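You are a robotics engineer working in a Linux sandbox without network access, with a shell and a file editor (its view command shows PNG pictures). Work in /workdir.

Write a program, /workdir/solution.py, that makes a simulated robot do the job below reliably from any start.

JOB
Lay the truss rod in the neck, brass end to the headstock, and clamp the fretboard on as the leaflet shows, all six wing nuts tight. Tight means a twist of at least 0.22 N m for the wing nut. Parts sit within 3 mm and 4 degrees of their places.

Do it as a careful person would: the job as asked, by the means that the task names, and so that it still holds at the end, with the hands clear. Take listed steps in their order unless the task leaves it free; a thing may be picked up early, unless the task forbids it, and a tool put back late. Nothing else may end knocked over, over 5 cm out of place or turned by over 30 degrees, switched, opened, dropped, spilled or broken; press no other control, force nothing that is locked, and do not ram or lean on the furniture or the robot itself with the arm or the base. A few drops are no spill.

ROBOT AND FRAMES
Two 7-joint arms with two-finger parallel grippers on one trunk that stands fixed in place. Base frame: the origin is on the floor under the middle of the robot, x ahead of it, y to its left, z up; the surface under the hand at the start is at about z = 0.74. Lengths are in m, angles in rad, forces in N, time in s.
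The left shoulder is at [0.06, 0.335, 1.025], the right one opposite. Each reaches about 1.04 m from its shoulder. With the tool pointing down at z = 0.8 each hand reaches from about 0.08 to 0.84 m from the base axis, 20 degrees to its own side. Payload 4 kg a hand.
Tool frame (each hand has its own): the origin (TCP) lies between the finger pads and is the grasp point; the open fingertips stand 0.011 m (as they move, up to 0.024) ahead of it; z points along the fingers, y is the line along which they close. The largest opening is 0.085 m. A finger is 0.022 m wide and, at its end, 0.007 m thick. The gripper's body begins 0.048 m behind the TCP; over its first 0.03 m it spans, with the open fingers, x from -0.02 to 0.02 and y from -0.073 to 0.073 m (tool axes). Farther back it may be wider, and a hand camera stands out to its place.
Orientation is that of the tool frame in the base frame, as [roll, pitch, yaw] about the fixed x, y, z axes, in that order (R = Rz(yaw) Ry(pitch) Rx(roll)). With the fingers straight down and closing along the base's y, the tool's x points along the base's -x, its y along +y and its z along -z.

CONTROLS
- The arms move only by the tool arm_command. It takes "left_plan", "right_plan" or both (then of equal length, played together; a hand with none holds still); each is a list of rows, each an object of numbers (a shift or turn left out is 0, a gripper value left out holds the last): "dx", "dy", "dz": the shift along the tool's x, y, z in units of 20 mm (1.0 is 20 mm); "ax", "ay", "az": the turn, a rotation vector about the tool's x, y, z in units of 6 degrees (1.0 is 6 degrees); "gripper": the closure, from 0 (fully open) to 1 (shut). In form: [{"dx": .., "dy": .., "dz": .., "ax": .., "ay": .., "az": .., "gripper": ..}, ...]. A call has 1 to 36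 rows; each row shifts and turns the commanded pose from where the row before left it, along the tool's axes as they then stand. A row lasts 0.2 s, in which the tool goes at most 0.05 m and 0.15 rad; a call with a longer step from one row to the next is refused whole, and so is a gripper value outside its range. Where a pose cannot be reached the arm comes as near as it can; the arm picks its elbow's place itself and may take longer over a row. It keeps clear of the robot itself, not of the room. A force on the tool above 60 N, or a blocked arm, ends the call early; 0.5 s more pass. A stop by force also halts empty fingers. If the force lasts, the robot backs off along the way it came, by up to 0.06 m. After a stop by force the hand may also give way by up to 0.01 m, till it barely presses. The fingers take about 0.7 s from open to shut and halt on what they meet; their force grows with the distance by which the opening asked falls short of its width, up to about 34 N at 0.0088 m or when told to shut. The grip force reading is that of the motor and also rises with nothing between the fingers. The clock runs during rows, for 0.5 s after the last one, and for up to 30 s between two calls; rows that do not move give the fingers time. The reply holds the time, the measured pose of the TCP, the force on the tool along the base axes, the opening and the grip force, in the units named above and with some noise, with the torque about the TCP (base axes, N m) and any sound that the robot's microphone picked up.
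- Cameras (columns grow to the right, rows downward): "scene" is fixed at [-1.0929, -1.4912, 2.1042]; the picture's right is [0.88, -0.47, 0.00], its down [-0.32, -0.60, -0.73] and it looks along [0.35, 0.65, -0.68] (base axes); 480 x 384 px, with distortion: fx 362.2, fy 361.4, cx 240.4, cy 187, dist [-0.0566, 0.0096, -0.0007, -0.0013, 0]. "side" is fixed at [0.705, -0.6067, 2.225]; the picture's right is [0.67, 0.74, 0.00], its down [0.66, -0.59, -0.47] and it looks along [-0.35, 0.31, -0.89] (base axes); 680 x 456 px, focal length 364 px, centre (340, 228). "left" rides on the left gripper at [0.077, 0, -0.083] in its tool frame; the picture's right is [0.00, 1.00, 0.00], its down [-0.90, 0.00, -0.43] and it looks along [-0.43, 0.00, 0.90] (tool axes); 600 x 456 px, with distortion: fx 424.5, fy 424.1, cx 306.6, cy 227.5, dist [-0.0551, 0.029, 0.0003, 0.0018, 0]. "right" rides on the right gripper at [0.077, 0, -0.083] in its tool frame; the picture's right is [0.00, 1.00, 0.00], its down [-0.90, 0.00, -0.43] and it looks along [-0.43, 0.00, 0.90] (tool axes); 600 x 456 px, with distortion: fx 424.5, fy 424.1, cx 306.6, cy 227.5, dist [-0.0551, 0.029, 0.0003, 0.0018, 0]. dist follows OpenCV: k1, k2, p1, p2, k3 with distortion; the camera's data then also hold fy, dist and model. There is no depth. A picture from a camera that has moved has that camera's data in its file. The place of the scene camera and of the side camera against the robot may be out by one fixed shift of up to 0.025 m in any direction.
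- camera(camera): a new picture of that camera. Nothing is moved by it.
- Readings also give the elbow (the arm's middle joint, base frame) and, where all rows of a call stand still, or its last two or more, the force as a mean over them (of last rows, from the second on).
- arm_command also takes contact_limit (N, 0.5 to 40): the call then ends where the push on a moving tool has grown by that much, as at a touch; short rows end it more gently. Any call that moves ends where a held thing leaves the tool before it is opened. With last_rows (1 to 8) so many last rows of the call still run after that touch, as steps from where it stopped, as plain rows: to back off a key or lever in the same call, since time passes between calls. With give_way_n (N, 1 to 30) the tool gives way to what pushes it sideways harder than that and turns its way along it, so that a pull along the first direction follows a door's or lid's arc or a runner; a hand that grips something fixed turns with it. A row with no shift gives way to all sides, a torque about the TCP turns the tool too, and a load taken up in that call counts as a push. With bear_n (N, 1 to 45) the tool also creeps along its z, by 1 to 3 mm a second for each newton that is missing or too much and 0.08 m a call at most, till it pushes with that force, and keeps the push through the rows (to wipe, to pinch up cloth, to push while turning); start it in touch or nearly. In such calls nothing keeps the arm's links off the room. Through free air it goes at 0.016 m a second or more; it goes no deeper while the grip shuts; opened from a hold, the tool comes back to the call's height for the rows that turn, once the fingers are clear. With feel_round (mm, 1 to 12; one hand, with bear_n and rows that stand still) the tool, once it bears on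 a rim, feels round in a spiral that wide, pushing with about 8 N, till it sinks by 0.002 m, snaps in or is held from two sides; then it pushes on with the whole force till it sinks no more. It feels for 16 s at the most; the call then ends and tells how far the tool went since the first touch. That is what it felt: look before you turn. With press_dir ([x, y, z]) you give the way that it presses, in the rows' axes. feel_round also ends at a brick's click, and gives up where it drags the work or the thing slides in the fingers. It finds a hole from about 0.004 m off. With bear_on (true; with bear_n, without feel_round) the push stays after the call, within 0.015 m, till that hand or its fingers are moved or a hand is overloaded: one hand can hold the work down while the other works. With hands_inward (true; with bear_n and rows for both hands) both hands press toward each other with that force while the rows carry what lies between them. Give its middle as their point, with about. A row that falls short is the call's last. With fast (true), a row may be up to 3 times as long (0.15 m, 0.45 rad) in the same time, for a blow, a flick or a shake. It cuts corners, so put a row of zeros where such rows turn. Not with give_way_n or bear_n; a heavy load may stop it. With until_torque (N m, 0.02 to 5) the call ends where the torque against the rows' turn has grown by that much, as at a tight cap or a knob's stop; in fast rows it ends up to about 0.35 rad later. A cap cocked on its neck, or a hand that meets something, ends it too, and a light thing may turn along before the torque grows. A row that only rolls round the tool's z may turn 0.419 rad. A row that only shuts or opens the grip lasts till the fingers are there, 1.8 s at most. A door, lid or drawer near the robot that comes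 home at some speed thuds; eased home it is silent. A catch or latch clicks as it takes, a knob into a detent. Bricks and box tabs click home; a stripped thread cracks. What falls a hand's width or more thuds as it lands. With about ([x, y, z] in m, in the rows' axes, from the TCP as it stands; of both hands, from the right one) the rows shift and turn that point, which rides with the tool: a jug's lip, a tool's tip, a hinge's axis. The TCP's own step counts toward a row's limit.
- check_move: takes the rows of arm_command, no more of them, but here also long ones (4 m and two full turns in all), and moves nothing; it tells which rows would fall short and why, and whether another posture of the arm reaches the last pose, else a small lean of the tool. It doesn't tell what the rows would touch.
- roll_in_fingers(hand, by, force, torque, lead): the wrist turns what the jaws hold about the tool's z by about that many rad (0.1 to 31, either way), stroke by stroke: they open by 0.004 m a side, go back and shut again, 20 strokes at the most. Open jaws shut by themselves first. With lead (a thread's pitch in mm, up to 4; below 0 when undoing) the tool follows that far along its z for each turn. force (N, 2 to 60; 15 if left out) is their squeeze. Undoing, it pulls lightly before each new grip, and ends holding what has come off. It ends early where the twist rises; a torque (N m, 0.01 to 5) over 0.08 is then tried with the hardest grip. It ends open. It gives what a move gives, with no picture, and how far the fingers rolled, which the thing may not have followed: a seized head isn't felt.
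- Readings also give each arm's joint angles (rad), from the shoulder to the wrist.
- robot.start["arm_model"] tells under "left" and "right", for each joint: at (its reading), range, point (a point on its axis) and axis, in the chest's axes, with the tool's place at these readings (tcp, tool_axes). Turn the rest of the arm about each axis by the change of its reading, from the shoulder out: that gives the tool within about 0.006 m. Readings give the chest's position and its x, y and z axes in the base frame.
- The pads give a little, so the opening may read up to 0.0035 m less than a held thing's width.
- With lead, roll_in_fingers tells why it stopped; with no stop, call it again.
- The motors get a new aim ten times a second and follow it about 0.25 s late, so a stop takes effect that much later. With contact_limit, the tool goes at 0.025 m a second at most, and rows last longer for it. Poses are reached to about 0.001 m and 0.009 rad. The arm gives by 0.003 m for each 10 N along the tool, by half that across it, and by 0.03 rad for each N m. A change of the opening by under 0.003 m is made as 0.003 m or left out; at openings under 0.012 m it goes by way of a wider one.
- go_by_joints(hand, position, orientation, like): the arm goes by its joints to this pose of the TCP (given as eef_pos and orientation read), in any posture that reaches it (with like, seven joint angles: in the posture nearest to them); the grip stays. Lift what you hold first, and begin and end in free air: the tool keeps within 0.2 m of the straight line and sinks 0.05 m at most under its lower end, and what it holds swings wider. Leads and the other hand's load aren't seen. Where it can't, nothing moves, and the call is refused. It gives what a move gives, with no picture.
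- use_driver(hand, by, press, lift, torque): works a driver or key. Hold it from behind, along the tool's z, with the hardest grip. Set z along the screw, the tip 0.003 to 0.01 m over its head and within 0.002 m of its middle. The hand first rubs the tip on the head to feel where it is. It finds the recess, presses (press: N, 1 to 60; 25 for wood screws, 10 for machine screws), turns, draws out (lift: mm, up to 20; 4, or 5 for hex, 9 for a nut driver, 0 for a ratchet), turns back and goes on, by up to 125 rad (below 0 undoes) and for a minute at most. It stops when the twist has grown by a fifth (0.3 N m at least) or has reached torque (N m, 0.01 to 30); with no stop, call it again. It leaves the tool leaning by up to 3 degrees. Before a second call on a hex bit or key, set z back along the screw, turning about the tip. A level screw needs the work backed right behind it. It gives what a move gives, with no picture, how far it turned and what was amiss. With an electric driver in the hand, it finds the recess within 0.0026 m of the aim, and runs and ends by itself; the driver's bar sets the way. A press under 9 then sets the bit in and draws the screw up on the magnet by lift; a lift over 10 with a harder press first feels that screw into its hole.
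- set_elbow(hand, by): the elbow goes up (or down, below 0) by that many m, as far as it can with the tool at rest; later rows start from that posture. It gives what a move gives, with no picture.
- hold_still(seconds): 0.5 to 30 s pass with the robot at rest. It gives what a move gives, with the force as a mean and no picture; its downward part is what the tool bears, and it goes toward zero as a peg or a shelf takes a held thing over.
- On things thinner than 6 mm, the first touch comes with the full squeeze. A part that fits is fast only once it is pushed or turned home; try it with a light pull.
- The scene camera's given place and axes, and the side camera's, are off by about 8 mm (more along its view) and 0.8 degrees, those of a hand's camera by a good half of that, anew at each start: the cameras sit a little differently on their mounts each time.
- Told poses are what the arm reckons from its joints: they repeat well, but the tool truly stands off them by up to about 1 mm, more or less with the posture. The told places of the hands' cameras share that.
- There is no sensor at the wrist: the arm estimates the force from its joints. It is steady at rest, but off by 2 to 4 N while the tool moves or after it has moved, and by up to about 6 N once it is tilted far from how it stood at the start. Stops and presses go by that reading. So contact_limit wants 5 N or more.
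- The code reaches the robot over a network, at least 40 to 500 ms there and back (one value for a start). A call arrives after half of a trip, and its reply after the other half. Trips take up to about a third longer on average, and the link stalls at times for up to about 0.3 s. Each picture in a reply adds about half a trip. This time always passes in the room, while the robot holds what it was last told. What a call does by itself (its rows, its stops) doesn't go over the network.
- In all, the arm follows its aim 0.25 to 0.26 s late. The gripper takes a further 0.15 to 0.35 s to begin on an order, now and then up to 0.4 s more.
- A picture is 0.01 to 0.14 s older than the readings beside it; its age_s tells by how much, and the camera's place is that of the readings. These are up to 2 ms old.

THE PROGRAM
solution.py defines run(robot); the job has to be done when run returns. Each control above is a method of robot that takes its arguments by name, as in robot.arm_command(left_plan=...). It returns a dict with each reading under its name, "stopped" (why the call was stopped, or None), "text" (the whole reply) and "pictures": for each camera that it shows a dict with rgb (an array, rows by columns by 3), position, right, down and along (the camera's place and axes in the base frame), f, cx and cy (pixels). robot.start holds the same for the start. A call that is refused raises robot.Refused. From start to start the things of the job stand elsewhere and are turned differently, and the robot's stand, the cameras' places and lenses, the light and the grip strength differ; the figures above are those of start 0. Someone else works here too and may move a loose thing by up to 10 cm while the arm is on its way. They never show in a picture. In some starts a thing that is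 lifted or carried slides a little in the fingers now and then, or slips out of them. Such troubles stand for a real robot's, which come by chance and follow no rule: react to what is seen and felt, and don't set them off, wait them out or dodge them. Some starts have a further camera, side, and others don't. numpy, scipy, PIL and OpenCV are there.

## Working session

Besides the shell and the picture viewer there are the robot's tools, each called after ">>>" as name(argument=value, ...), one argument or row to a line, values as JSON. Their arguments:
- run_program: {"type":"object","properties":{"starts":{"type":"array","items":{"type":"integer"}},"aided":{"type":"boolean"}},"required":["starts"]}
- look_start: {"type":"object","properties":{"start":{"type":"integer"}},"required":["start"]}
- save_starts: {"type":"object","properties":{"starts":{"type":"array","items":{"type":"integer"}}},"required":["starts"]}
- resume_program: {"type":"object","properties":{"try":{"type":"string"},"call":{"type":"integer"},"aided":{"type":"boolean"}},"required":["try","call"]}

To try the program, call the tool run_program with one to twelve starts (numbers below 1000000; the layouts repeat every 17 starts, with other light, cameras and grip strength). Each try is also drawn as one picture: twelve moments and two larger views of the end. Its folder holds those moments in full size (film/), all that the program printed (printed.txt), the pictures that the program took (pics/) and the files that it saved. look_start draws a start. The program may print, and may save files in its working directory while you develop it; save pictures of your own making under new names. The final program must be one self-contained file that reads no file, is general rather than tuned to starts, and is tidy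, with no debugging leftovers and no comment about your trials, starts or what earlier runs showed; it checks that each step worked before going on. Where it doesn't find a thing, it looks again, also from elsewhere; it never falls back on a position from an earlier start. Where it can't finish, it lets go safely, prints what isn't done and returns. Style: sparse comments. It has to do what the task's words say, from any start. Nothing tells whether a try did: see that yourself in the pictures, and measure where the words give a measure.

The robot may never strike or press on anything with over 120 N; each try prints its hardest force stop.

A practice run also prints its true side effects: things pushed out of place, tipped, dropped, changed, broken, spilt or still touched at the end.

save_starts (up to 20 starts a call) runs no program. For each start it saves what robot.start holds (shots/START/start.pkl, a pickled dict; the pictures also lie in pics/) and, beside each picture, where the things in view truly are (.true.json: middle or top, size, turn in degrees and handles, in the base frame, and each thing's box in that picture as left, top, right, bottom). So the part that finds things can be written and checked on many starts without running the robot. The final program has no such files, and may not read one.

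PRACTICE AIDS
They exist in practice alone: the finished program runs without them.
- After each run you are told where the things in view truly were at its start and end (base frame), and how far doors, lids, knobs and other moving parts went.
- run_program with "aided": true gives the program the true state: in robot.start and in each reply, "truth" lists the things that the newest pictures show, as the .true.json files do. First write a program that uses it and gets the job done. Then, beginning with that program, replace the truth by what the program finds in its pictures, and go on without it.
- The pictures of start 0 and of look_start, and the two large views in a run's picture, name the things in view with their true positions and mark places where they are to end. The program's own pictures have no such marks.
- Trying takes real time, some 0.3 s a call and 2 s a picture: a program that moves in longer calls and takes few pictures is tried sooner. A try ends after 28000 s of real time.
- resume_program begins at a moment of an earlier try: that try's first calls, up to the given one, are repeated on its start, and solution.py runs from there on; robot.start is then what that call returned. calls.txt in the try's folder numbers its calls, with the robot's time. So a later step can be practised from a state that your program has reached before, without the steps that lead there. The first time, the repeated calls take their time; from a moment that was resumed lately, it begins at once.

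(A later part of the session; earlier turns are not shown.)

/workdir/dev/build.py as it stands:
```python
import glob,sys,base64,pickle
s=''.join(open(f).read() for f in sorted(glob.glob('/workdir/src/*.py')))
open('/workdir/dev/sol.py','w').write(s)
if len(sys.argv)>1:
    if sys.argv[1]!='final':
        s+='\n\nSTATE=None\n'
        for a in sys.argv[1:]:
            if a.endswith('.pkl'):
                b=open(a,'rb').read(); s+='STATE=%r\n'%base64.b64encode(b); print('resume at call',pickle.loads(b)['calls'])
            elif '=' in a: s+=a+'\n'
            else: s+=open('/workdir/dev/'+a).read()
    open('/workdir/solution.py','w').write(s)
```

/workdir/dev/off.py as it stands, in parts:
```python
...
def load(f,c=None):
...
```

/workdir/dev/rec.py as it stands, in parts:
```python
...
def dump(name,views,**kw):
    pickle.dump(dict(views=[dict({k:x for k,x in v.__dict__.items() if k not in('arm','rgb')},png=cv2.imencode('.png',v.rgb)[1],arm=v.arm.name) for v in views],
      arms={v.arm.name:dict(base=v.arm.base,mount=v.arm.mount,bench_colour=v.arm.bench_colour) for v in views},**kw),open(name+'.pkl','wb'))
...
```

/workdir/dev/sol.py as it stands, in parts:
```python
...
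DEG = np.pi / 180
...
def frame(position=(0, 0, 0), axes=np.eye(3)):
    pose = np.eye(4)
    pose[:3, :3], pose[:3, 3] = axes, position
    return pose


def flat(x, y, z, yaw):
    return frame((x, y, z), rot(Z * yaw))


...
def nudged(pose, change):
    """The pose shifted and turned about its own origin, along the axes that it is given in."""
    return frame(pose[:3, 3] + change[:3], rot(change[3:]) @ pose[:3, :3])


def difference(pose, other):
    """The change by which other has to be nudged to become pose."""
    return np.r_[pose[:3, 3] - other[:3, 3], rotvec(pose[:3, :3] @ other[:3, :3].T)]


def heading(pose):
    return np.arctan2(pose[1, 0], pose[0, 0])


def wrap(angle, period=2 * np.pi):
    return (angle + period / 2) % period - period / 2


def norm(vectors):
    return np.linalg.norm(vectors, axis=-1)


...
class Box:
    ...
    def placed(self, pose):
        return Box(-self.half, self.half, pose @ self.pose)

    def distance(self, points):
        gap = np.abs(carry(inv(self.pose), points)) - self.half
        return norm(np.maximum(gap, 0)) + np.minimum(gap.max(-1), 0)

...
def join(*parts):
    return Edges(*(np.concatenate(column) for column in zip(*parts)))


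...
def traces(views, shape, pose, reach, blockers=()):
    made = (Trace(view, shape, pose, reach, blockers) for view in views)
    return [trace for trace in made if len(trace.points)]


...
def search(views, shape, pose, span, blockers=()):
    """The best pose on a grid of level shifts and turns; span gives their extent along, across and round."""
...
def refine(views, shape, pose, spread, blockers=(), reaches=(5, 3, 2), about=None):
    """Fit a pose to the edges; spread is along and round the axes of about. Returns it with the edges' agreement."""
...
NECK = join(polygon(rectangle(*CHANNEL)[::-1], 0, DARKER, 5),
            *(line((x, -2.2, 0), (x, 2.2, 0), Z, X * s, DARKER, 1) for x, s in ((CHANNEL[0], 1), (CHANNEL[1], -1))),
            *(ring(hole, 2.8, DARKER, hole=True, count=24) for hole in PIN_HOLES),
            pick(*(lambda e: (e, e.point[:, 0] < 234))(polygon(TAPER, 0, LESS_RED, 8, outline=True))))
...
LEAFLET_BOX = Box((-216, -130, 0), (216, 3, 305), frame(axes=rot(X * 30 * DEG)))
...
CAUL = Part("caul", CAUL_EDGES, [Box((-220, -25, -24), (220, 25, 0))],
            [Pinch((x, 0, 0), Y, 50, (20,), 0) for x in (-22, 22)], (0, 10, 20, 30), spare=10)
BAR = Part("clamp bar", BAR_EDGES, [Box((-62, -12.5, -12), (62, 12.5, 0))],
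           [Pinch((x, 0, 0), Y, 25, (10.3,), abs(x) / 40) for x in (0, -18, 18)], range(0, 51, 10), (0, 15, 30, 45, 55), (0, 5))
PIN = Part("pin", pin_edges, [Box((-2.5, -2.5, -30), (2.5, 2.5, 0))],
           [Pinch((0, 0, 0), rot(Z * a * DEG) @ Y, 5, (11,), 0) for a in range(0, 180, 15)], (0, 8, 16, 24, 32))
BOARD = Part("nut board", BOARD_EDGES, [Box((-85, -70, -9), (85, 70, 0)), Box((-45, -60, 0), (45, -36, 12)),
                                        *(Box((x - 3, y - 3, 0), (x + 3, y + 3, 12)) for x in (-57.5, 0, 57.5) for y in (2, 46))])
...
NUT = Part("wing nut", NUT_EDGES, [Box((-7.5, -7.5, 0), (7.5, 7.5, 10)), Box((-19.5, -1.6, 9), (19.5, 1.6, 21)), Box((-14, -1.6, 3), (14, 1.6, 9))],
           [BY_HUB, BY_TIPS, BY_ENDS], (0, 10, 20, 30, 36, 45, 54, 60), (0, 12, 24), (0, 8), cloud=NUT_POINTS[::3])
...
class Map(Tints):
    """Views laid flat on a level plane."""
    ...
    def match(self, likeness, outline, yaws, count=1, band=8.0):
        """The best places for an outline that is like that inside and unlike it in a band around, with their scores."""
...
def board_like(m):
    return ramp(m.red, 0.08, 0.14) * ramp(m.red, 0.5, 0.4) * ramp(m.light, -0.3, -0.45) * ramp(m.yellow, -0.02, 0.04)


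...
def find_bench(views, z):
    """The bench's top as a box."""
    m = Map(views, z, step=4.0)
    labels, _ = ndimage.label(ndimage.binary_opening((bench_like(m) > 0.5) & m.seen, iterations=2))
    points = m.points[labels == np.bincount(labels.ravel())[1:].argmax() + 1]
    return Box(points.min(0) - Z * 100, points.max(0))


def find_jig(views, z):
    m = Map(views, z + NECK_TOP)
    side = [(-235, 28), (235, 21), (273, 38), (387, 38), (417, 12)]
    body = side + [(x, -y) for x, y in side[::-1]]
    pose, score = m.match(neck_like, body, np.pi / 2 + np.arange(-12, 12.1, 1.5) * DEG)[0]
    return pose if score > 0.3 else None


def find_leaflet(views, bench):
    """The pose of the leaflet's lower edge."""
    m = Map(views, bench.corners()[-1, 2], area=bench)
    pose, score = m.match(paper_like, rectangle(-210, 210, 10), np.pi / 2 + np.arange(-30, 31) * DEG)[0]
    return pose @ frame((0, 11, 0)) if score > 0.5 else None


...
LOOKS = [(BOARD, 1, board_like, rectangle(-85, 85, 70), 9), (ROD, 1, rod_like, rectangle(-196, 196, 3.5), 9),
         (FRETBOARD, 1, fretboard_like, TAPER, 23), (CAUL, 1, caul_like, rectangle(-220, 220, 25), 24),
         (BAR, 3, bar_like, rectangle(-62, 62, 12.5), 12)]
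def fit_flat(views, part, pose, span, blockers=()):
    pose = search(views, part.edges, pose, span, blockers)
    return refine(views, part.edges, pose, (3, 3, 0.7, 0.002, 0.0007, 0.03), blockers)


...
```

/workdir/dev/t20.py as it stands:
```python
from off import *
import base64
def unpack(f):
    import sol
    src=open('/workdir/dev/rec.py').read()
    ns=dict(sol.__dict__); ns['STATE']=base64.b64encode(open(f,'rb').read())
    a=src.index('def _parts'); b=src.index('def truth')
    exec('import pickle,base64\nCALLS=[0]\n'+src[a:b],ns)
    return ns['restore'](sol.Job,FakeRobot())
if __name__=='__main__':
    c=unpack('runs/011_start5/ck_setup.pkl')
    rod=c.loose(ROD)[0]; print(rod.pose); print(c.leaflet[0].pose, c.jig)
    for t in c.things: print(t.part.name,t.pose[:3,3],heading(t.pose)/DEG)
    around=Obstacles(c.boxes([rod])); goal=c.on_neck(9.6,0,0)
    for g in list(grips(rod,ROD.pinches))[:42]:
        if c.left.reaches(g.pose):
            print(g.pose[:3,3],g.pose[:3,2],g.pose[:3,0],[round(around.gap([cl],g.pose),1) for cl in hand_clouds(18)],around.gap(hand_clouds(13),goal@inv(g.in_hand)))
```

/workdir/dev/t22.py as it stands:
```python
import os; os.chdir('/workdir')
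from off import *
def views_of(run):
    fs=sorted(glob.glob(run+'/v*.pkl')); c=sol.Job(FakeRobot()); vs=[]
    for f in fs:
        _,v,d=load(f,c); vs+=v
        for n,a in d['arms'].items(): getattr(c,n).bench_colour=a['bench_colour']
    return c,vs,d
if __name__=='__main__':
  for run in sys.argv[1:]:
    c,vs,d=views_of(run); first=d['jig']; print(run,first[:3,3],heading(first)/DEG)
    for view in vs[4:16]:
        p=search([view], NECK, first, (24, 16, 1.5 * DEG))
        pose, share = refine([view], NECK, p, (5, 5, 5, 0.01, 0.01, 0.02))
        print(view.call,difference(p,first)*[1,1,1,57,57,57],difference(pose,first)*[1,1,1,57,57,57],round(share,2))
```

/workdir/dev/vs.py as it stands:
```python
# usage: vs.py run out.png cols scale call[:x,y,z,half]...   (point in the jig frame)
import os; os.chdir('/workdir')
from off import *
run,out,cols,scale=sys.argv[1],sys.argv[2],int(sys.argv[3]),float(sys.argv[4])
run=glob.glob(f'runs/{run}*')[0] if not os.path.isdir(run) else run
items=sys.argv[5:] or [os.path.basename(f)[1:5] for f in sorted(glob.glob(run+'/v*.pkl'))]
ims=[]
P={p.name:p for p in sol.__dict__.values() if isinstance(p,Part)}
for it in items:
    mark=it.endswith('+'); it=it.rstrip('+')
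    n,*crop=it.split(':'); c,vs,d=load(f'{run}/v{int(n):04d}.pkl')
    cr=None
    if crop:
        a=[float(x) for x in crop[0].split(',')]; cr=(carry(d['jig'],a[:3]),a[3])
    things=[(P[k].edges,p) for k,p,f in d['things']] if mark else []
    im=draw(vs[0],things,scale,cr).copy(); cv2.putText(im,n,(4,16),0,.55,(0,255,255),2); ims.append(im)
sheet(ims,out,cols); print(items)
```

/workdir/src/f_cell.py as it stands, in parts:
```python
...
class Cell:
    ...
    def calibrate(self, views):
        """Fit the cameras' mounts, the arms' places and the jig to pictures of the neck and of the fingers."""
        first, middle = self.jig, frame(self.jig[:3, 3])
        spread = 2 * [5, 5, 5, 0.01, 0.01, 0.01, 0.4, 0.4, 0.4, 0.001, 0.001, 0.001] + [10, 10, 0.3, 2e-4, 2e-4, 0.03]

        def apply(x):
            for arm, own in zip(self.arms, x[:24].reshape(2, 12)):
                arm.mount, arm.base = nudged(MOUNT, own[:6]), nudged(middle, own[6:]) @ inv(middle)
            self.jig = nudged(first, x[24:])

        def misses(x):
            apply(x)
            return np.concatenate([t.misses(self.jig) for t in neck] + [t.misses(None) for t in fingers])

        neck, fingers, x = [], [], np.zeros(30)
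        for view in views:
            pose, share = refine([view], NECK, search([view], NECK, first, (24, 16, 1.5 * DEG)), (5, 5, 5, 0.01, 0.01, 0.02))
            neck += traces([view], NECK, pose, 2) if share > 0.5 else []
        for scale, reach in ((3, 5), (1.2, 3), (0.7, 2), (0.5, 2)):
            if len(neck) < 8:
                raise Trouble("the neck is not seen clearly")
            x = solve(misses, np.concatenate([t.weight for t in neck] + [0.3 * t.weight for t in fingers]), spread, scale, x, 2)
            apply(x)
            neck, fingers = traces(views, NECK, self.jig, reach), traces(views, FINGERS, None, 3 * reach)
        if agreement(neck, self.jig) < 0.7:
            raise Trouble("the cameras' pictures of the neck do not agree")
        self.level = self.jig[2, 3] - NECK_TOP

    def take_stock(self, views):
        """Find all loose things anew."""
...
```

```bash
cd /workdir && python3 - <<'E'
import re
p='src/f_cell.py'; s=open(p).read()
old=s[s.index("        first, middle = self.jig, frame(self.jig[:3, 3])\n"):s.index("        spread = 2 *")]
s=s.replace(old,'''        for _ in range(3):
            fits = [(view, *refine([view], NECK, search([view], NECK, self.jig, (24, 16, 1.5 * DEG)), (5, 5, 5, 0.01, 0.01, 0.02)))
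                    for view in views]
            changes = [difference(pose, self.jig) for _, pose, share in fits if share > 0.7] or [np.zeros(6)]
            self.jig = nudged(self.jig, np.median(changes, 0) * (1, 1, 0, 0, 0, 1))
            if len(changes) == len(views):
                break
        first, middle = self.jig, frame(self.jig[:3, 3])
''')
old=s[s.index("        neck, fingers, x = [], [], np.zeros(30)\n"):s.index("        for scale, reach in ((3, 5)")]
s=s.replace(old,'''        neck = [trace for view, pose, share in fits if share > 0.7 for trace in traces([view], NECK, pose, 2)]
        fingers, x = [], np.zeros(30)
''')
s=s.replace("if len(neck) < 8:","if min(sum(trace.view.arm is arm for trace in neck) for arm in self.arms) < 3:")
open(p,'w').write(s)
E
python3 dev/build.py
cat > dev/t23.py <<'E'
from t22 import *
from t20 import unpack
def truths(s):
    seen={}
    for f in glob.glob(f'shots/{s}/pics/*.true.json'):
        for t in json.load(open(f))['things']: seen[(t['name'],tuple(t['centre']))]=t
    return list(seen.values())
WORD={'truss rod':'truss','fretboard':'fretboard','caul':'caul','clamp bar':' bar','pin':' pin','nut board':'board','wing nut':'wing nut'}
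if __name__=='__main__':
  for run in sys.argv[1:]:
    s=int(run.split('start')[1]); c,vs,d=views_of(run); T=truths(s); t0=time.time()
    c.jig=find_jig(vs[:4],740); c.calibrate(vs[4:16]); c.bench=find_bench(vs[:4],c.level); l=find_leaflet(vs[:4],c.bench); c.leaflet=[] if l is None else [LEAFLET_BOX.placed(l)]
    c.take_stock(vs[:4]); out=[]
    j=[t for t in T if 'jig' in t['name']][0]['centre']
    for t in c.things:
        cand=[u for u in T if WORD[t.part.name] in u['name'] or t.part is BOARD and 'board' in u['name']]
        m=t.middle; u=min(cand,key=lambda u:norm(np.array(u['centre'][:2])*1000-m[:2]))
        out.append('%s %.0f%s'%(t.part.name[-3:],norm(np.array(u['centre'][:2])*1000-m[:2]),'' if t.part in(NUT,PIN) else '/%.0f'%(wrap(heading(t.pose)-u['yaw']*DEG,np.pi if t.part in (BAR,CAUL) else 2*np.pi)/DEG)))
    print(s,'jig',c.jig[:3,3]-(j[0]*1000,j[1]*1000-85,787.5),'%.2f'%(heading(c.jig)/DEG-90),'leaf',l is not None,' '.join(out),'%.0fs'%(time.time()-t0))
E
python3 dev/t23.py runs/028_start*
```

```text
10 jig [-0.93  0.11 -0.23] 0.01 leaf True ard 4/180 rod 1/-180 ard 5/-180 aul 1/0 bar 1/90 bar 0/-90 bar 1/90 pin 0 pin 1 nut 1 nut 1 nut 0 nut 1 nut 1 nut 2 9s
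11 jig [-0.27  1.17 -0.66] -0.01 leaf True ard 7/-180 rod 1/-180 ard 4/180 aul 2/0 bar 2/-90 bar 3/90 bar 3/-89 pin 3 pin 3 nut 7 nut 3 nut 2 nut 4 nut 4 nut 2 8s
12 jig [-0.8   0.51 -0.38] -0.01 leaf True ard 3/180 rod 1/-180 ard 4/180 aul 2/-0 bar 2/-90 bar 2/-90 bar 1/-90 pin 2 pin 1 nut 2 nut 3 nut 140 nut 1 nut 4 nut 2 9s
13 jig [-0.33 -0.52 -0.06] -0.02 leaf True ard 5/-180 rod 2/-180 ard 5/-180 aul 0/-0 bar 0/90 bar 0/90 bar 1/89 pin 1 pin 1 nut 2 nut 1 nut 111 nut 2 nut 1 nut 1 9s
15 jig [-0.48  0.93 -0.49] 0.05 leaf True ard 6/-180 rod 2/-180 ard 4/180 aul 2/1 bar 2/-90 bar 2/-89 bar 2/90 pin 3 pin 3 nut 2 nut 2 nut 2 nut 2 nut 5 nut 266 8s
16 jig [ 0.39  0.25 -0.14] 0.02 leaf True ard 6/-180 rod 2/-180 ard 4/-180 aul 2/-0 bar 1/90 bar 2/-90 bar 1/-90 pin 2 pin 2 nut 148 nut 2 nut 1 nut 2 nut 1 nut 3 8s
2 jig [-0.83  0.39 -0.  ] 0.00 leaf True ard 4/180 rod 1/180 ard 6/-180 aul 0/0 bar 1/-90 bar 0/90 bar 1/-90 pin 0 pin 0 nut 209 nut 118 nut 2 nut 1 nut 1 nut 1 7s
3 jig [-0.01  0.31 -0.18] 0.02 leaf True ard 4/-180 rod 1/180 ard 5/-180 aul 1/0 bar 1/90 bar 1/90 bar 1/90 pin 1 pin 1 nut 135 nut 4 nut 0 nut 3 nut 2 nut 52 8s
4 jig [-0.34 -0.21 -0.31] 0.02 leaf True ard 4/-180 rod 1/-180 ard 5/180 aul 0/-0 bar 0/90 bar 1/90 bar 0/90 pin 0 pin 0 nut 1 nut 1 nut 1 nut 1 nut 3 nut 1 9s
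6 jig [-0.27  0.37 -0.12] 0.03 leaf True rod 1/-180 ard 6/180 aul 1/0 bar 1/90 bar 1/-90 bar 0/90 nut 1 nut 1 nut 0 nut 1 nut 2 nut 1 9s
7 jig [-0.34  0.24 -0.3 ] 0.03 leaf True ard 4/-180 rod 1/180 ard 5/-180 aul 1/-0 bar 0/-90 bar 1/90 bar 1/90 pin 1 pin 1 nut 2 nut 2 nut 1 nut 0 nut 1 nut 2 9s
```

```bash
cd /workdir && python3 dev/vs.py runs/028_start6 a.png 2 1 8 10 && cat > dev/t24.py <<'E'
from t23 import *
for run in sorted(glob.glob('runs/028_start*')):
    s=int(run.split('start')[1]); c,vs,d=views_of(run)
    c.jig=d['jig']; 
    c.bench=find_bench(vs[:4],740); l=find_leaflet(vs[:4],c.bench); hid=[LEAFLET_BOX.placed(l)]; out=[]
    for part,count,like,outline,h in LOOKS:
        m=Map(vs[:4],740+h,hid,c.bench); r=m.match(like,outline,np.pi/2+np.arange(-90,90,3)*DEG,count+1)
        out.append('%s %s'%(part.name,np.array([x[1] for x in r])))
    print(s,'nuts in truth',sum('wing' in t['name'] for t in truths(s)),*out)
    if s==6:
        m=Map(vs[:4],749,hid,c.bench); cv2.imwrite('view/b.png',np.vstack([np.uint8(255*np.clip(a*m.seen,0,1))[::-1,::-1][130:] for a in (board_like(m),m.red*2,m.light+1)]))
E
python3 dev/t24.py
```

```text
['8', '10']
10 nuts in truth 7 nut board [0.77 0.11] truss rod [0.55 0.11] fretboard [0.72 0.09] caul [0.89 0.5 ] clamp bar [0.94 0.87 0.86 0.03]
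11 nuts in truth 7 nut board [0.58 0.14] truss rod [0.57 0.14] fretboard [0.81 0.04] caul [0.88 0.44] clamp bar [0.87 0.83 0.83 0.07]
12 nuts in truth 6 nut board [0.76 0.11] truss rod [0.65 0.12] fretboard [0.76 0.04] caul [0.84 0.46] clamp bar [0.92 0.89 0.84 0.04]
13 nuts in truth 6 nut board [0.85 0.49] truss rod [0.69 0.05] fretboard [0.73 0.12] caul [0.85 0.48] clamp bar [0.9  0.9  0.88 0.03]
15 nuts in truth 6 nut board [0.75 0.15] truss rod [0.62 0.01] fretboard [0.81 0.06] caul [0.82 0.49] clamp bar [0.93 0.85 0.84 0.04]
16 nuts in truth 6 nut board [0.72 0.23] truss rod [0.72 0.08] fretboard [0.72 0.11] caul [0.82 0.43] clamp bar [0.89 0.88 0.86 0.09]
2 nuts in truth 5 nut board [0.68 0.15] truss rod [0.63 0.04] fretboard [0.77 0.05] caul [0.85 0.45] clamp bar [0.88 0.88 0.88 0.03]
3 nuts in truth 5 nut board [0.75 0.19] truss rod [0.65 0.01] fretboard [0.78 0.07] caul [0.86 0.45] clamp bar [0.94 0.87 0.85 0.04]
4 nuts in truth 7 nut board [0.6  0.18] truss rod [0.59 0.04] fretboard [0.78 0.05] caul [0.87 0.43] clamp bar [0.94 0.9  0.84 0.06]
6 nuts in truth 7 nut board [0.4  0.18] truss rod [0.7  0.02] fretboard [0.84 0.05] caul [0.86 0.44] clamp bar [0.9  0.84 0.77 0.02]
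7 nuts in truth 7 nut board [0.8  0.26] truss rod [0.54 0.11] fretboard [0.78 0.13] caul [0.8  0.49] clamp bar [0.94 0.93 0.88 0.02]
```

View /workdir/view/a.png

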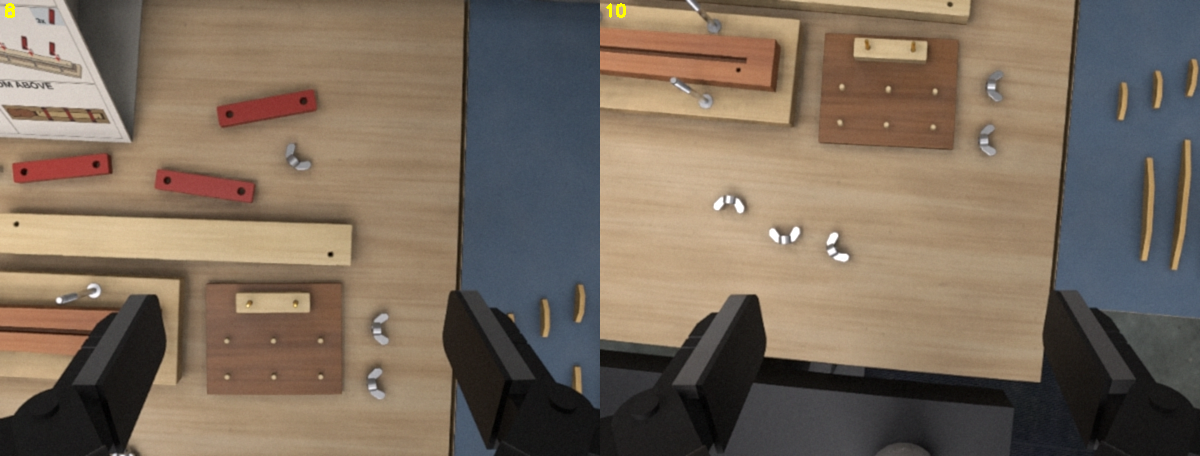

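View /workdir/view/b.png

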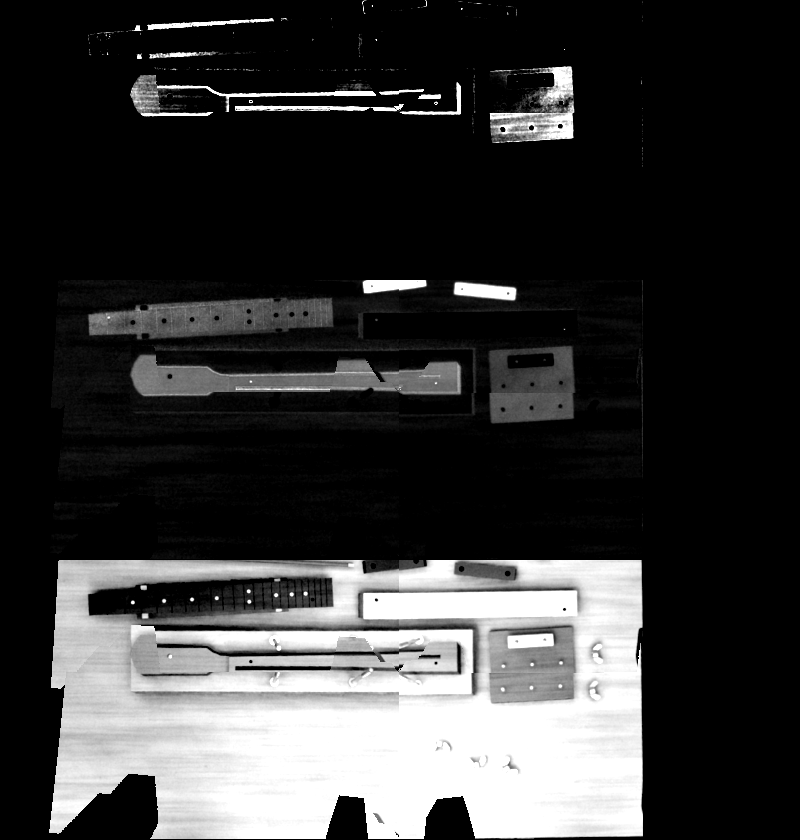

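```bash
cd /workdir && cat > dev/t24.py <<'E'
from t23 import *
import os
for run in sorted(glob.glob('runs/028_start*')):
    s=int(run.split('start')[1]); c,vs,d=views_of(run)
    c.jig=find_jig(vs[:4],740); c.calibrate(vs[4:16]); c.bench=find_bench(vs[:4],c.level); l=find_leaflet(vs[:4],c.bench); hid=[LEAFLET_BOX.placed(l)]; out=[]
    pickle.dump(dict(jig=c.jig,level=c.level,arms={a.name:(a.base,a.mount) for a in c.arms}),open(run+'/cal.pk','wb'))
    for part,count,like,outline,h in LOOKS:
        m=Map(vs[:4],740+h,hid,c.bench); r=m.match(like,outline,np.pi/2+np.arange(-90,90,1.5 if part.long else 3)*DEG,count+1)
        span = (10, 6, (1.5 if part.long else 4) * DEG)
        sh=[sorted([fit_flat(vs[:4], part, p @ flat(0, 0, 0, turn), span)[1] for turn in (0, np.pi)])[::-1] for p,_ in r]
        ins=Box((*np.min(outline,0)*0.8,-1),(*np.max(outline,0)*0.8,1),r[0][0]).distance(m.points)<0
        col=' '.join('%.2f..%.2f'%tuple(np.percentile(a[ins],(20,80))) for a in (m.red,m.yellow,m.light))
        out.append('  %-10s %s | %s | %s'%(part.name,col,np.array([x[1] for x in r]),' '.join('%.2f/%.2f'%tuple(x) for x in sh)))
    print('\n'.join(o+' s%d'%s for o in out))
E
python3 dev/t24.py | sort
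```

```text
  caul       -0.02..-0.01 0.02..0.03 0.04..0.12 | [0.87 0.43] | 1.00/1.00 0.22/0.22 s16
  caul       -0.02..-0.01 0.02..0.04 -0.01..0.08 | [0.84 0.49] | 1.00/1.00 0.21/0.21 s7
  caul       -0.02..-0.01 0.02..0.04 0.02..0.09 | [0.86 0.46] | 1.00/1.00 0.15/0.15 s3
  caul       -0.02..-0.02 0.02..0.04 0.06..0.12 | [0.86 0.49] | 1.00/1.00 0.14/0.14 s13
  caul       -0.03..-0.02 0.01..0.03 0.10..0.19 | [0.9  0.45] | 0.98/0.98 0.18/0.18 s2
  caul       -0.03..-0.02 0.01..0.04 0.14..0.26 | [0.9  0.51] | 1.00/1.00 0.22/0.22 s10
  caul       -0.03..-0.02 0.02..0.03 0.24..0.30 | [0.9  0.45] | 1.00/1.00 0.14/0.14 s11
  caul       -0.03..-0.02 0.03..0.04 -0.03..0.14 | [0.83 0.48] | 1.00/1.00 0.16/0.16 s15
  caul       -0.04..-0.02 0.02..0.04 0.19..0.28 | [0.91 0.44] | 1.00/1.00 0.24/0.24 s4
  caul       -0.04..-0.03 0.01..0.03 0.23..0.32 | [0.93 0.44] | 1.00/1.00 0.27/0.27 s6
  caul       -0.04..-0.03 0.03..0.05 0.14..0.24 | [0.89 0.46] | 1.00/1.00 0.29/0.29 s12
  clamp bar  0.72..0.78 -0.14..-0.11 -0.96..-0.89 | [0.91 0.89 0.87 0.03] | 1.00/1.00 1.00/1.00 0.94/0.94 0.94/0.94 s7
  clamp bar  0.73..0.77 -0.11..-0.10 -0.86..-0.81 | [0.87 0.87 0.83 0.02] | 0.92/0.92 1.00/1.00 1.00/1.00 0.92/0.92 s11
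  clamp bar  0.73..0.77 -0.13..-0.11 -0.96..-0.92 | [0.92 0.91 0.89 0.04] | 0.87/0.87 0.72/0.72 1.00/1.00 0.24/0.24 s13
  clamp bar  0.73..0.82 -0.13..-0.10 -0.93..-0.75 | [0.89 0.85 0.8  0.03] | 0.94/0.94 1.00/1.00 1.00/1.00 0.24/0.24 s6
  clamp bar  0.75..0.78 -0.13..-0.11 -0.98..-0.95 | [0.9  0.9  0.87 0.03] | 0.87/0.87 0.93/0.93 1.00/1.00 0.10/0.10 s16
  clamp bar  0.75..0.79 -0.11..-0.09 -0.97..-0.92 | [0.92 0.9  0.88 0.04] | 0.99/0.99 1.00/1.00 0.87/0.87 0.99/0.99 s4
  clamp bar  0.75..0.80 -0.13..-0.09 -1.06..-0.99 | [0.91 0.88 0.86 0.04] | 1.00/1.00 0.95/0.95 0.88/0.88 1.00/1.00 s12
  clamp bar  0.76..0.80 -0.11..-0.08 -1.13..-1.06 | [0.88 0.88 0.88 0.04] | 0.99/0.99 1.00/1.00 0.85/0.85 0.16/0.16 s2
  clamp bar  0.77..0.81 -0.11..-0.10 -1.09..-1.07 | [0.95 0.88 0.85 0.02] | 1.00/1.00 0.73/0.73 0.90/0.90 0.90/0.90 s10
  clamp bar  0.77..0.82 -0.08..-0.06 -1.28..-1.23 | [0.92 0.85 0.84 0.06] | 1.00/1.00 1.00/1.00 1.00/1.00 1.00/1.00 s15
  clamp bar  0.78..0.82 -0.13..-0.10 -1.20..-1.15 | [0.92 0.9  0.84 0.04] | 1.00/1.00 0.90/0.90 1.00/1.00 0.31/0.31 s3
  fretboard  0.13..0.17 -0.11..-0.08 -0.85..-0.73 | [0.77 0.12] | 0.82/0.32 0.20/0.13 s7
  fretboard  0.14..0.17 -0.09..-0.06 -0.91..-0.78 | [0.81 0.06] | 0.88/0.26 0.22/0.15 s15
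  fretboard  0.14..0.17 -0.09..-0.07 -0.88..-0.75 | [0.8  0.05] | 0.81/0.30 0.13/0.12 s11
  fretboard  0.14..0.17 -0.11..-0.09 -0.89..-0.75 | [0.78 0.09] | 0.92/0.34 0.21/0.21 s16
  fretboard  0.14..0.17 -0.12..-0.09 -0.90..-0.78 | [0.77 0.06] | 0.91/0.25 0.31/0.26 s10
  fretboard  0.14..0.18 -0.11..-0.09 -1.00..-0.81 | [0.78 0.09] | 0.87/0.31 0.18/0.11 s3
  fretboard  0.14..0.19 -0.09..-0.05 -1.05..-0.86 | [0.82 0.05] | 0.82/0.22 0.17/0.15 s4
  fretboard  0.15..0.18 -0.10..-0.07 -0.84..-0.69 | [0.75 0.05] | 0.92/0.38 0.29/0.19 s12
  fretboard  0.15..0.19 -0.11..-0.07 -1.04..-0.83 | [0.85 0.04] | 0.87/0.38 0.26/0.21 s6
  fretboard  0.16..0.19 -0.09..-0.06 -0.87..-0.73 | [0.82 0.05] | 0.88/0.32 0.20/0.17 s2
  fretboard  0.16..0.19 -0.10..-0.07 -0.92..-0.78 | [0.81 0.07] | 0.89/0.35 0.18/0.12 s13
  nut board  0.07..0.18 0.01..0.10 -0.52..-0.34 | [0.61 0.18] | 1.00/0.55 0.04/0.03 s4
  nut board  0.07..0.19 0.01..0.10 -0.59..-0.33 | [0.6  0.16] | 0.94/0.42 0.06/0.05 s11
  nut board  0.08..0.20 0.03..0.10 -0.73..-0.51 | [0.73 0.19] | 0.94/0.53 0.11/0.08 s3
  nut board  0.10..0.16 -0.01..0.07 -0.48..-0.35 | [0.41 0.18] | 0.98/0.56 0.09/0.08 s6
  nut board  0.10..0.19 0.04..0.12 -0.69..-0.55 | [0.76 0.14] | 0.92/0.57 0.08/0.07 s15
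  nut board  0.13..0.18 0.03..0.11 -0.57..-0.45 | [0.76 0.11] | 1.00/0.59 0.07/0.06 s12
  nut board  0.13..0.19 0.02..0.10 -0.62..-0.47 | [0.71 0.16] | 0.99/0.53 0.08/0.07 s2
  nut board  0.13..0.19 0.03..0.11 -0.63..-0.46 | [0.75 0.12] | 1.00/0.55 0.09/0.05 s10
  nut board  0.14..0.19 0.02..0.10 -0.64..-0.53 | [0.74 0.23] | 1.00/0.58 0.07/0.07 s16
  nut board  0.15..0.20 0.03..0.11 -0.73..-0.58 | [0.82 0.27] | 1.00/0.59 0.08/0.05 s7
  nut board  0.15..0.20 0.04..0.12 -0.68..-0.54 | [0.83 0.23] | 1.00/0.59 0.10/0.09 s13
  truss rod  -0.41..-0.21 -0.66..-0.48 -0.65..-0.58 | [0.66 0.01] | 1.00/0.62 0.09/0.07 s15
  truss rod  -0.42..-0.28 -0.68..-0.56 -0.59..-0.50 | [0.81 0.02] | 1.00/0.54 0.31/0.08 s11
  truss rod  -0.43..-0.28 -0.68..-0.56 -0.75..-0.60 | [0.79 0.02] | 1.00/0.31 1.00/0.31 s4
  truss rod  -0.44..-0.29 -0.72..-0.60 -0.59..-0.47 | [0.79 0.04] | 0.99/0.66 0.54/0.42 s2
  truss rod  -0.45..-0.30 -0.72..-0.60 -0.71..-0.55 | [0.68 0.01] | 1.00/0.60 0.09/0.08 s3
  truss rod  -0.46..-0.28 -0.72..-0.56 -0.53..-0.43 | [0.7  0.01] | 1.00/0.63 0.09/0.09 s12
  truss rod  -0.46..-0.32 -0.70..-0.59 -0.60..-0.47 | [0.82 0.03] | 1.00/0.62 1.00/0.62 s7
  truss rod  -0.47..-0.32 -0.71..-0.59 -0.63..-0.51 | [0.68 0.01] | 1.00/0.54 0.08/0.08 s16
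  truss rod  -0.47..-0.32 -0.73..-0.60 -0.72..-0.54 | [0.69 0.01] | 1.00/0.54 0.10/0.09 s6
  truss rod  -0.48..-0.22 -0.73..-0.51 -0.59..-0.50 | [0.7  0.11] | 0.68/0.44 0.68/0.45 s13
  truss rod  -0.48..-0.32 -0.73..-0.59 -0.64..-0.54 | [0.8  0.04] | 1.00/0.63 1.00/0.63 s10
```

```bash
cd /workdir && cut -c1-220 runs/027_start5/printed.txt | tail -32; ls runs/027_start5; grep -c . runs/027_start5/calls.txt
```

```text
fwd 293 t 833 z 860.8 head 22.1 aim 21.9 w 38.6 Fz -0.2 Tz -0.06 [] 
fwd 298 t 845 z 860.4 head 21.8 aim 21.9 w 38.6 Fz 0.8 Tz -0.1 [] 
fwd 303 t 856 z 859.7 head 21.8 aim 21.9 w 38.6 Fz 0.3 Tz -0.15 [] 
fwd 308 t 868 z 858.9 head 22.0 aim 21.9 w 38.6 Fz 0.4 Tz -0.14 [] 
down 312 t 874 z 859.0 head -158.3 aim -158.1 w 49.5 Fz 1.9 Tz -0.17 [] [([510.0, -45.0, 843.0], -62.0, 0, [0.833, 0.854]), ([558.0, -45.0, 824.0], 90.0, 0, [0.818, 0.83])]
fwd 317 t 886 z 860.6 head 26.5 aim 26.4 w 38.6 Fz 0.6 Tz -0.01 [] 
fwd 322 t 897 z 860.1 head 26.5 aim 26.4 w 38.6 Fz 0.9 Tz -0.16 [] 
fwd 327 t 908 z 859.2 head 26.5 aim 26.4 w 38.6 Fz -0.9 Tz 0.05 [] 
fwd 332 t 921 z 858.2 head 26.6 aim 26.4 w 38.6 Fz -0.8 Tz -0.11 [] 
fwd 337 t 934 z 857.9 head 26.7 aim 26.4 w 38.6 Fz -2.4 Tz 0.15 [] 
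down 341 t 941 z 858.5 head -153.5 aim -153.6 w 49.5 Fz -0.1 Tz -0.16 [] [([604.0, -45.0, 841.0], 117.0, 0, [0.83, 0.851]), ([510.0, -45.0, 840.0], 121.0, 0, [0.83, 0.851]), ([558.0, -45.0, 824.0], 90.0, 0, [0.818, 0.83]
== checkpoint snug call 342 t=943
step 344 t 946 z 857.6 head -176.2 aim -176.1 w 36.7 Fz 0.4 Tz -0.25 [] 
step 345 t 948 z 858.1 head 161.2 aim 161.4 w 15.6 Fz 1.0 Tz -0.24 [] 
step 346 t 949 z 858.2 head 138.9 aim 138.9 w 16.4 Fz 0.2 Tz -0.07 [] 
step 347 t 950 z 858.1 head 116.6 aim 116.4 w 16.8 Fz 0.8 Tz -0.07 [] 
step 348 t 951 z 858.0 head 94.2 aim 93.9 w 16.0 Fz 2.2 Tz 0.16 [] 
step 349 t 952 z 857.9 head 72.2 aim 71.4 w 16.4 Fz -0.2 Tz 0.34 [] 
step 350 t 953 z 857.9 head 50.5 aim 48.9 w 17.5 Fz 0.5 Tz 0.69 [] 
step 351 t 955 z 857.7 head 28.4 aim 26.4 w 21.8 Fz 0.3 Tz 0.84 [] 
open 353 t 956 z 857.9 head 26.7 aim 26.4 w 49.9 Fz -1.3 Tz -0.17 [] [([604.0, -45.0, 841.0], 117.0, 0, [0.83, 0.851]), ([510.0, -45.0, 840.0], 67.0, 0, [0.83, 0.851]), ([558.0, -45.0, 824.0], 90.0, 0, [0.818, 0.83])]
step 356 t 963 z 857.5 head -173.8 aim -176.1 w 26.1 Fz 0.8 Tz 1.36 [] 
end 357 t 963 z 857.5 head -173.8 aim -176.1 w 26.1 Fz 0.8 Tz 1.36 [] [([604.0, -45.0, 841.0], 117.0, 0, [0.83, 0.851]), ([510.0, -45.0, 840.0], 51.0, 0, [0.83, 0.851]), ([558.0, -45.0, 824.0], 90.0, 0, [0.818, 0.83])]
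calls.txt
ck_snug.pkl
film
film.png
pics
printed.txt
solution.py
v0312.pkl
v0341.pkl
v0353.pkl
v0357.pkl
357
```

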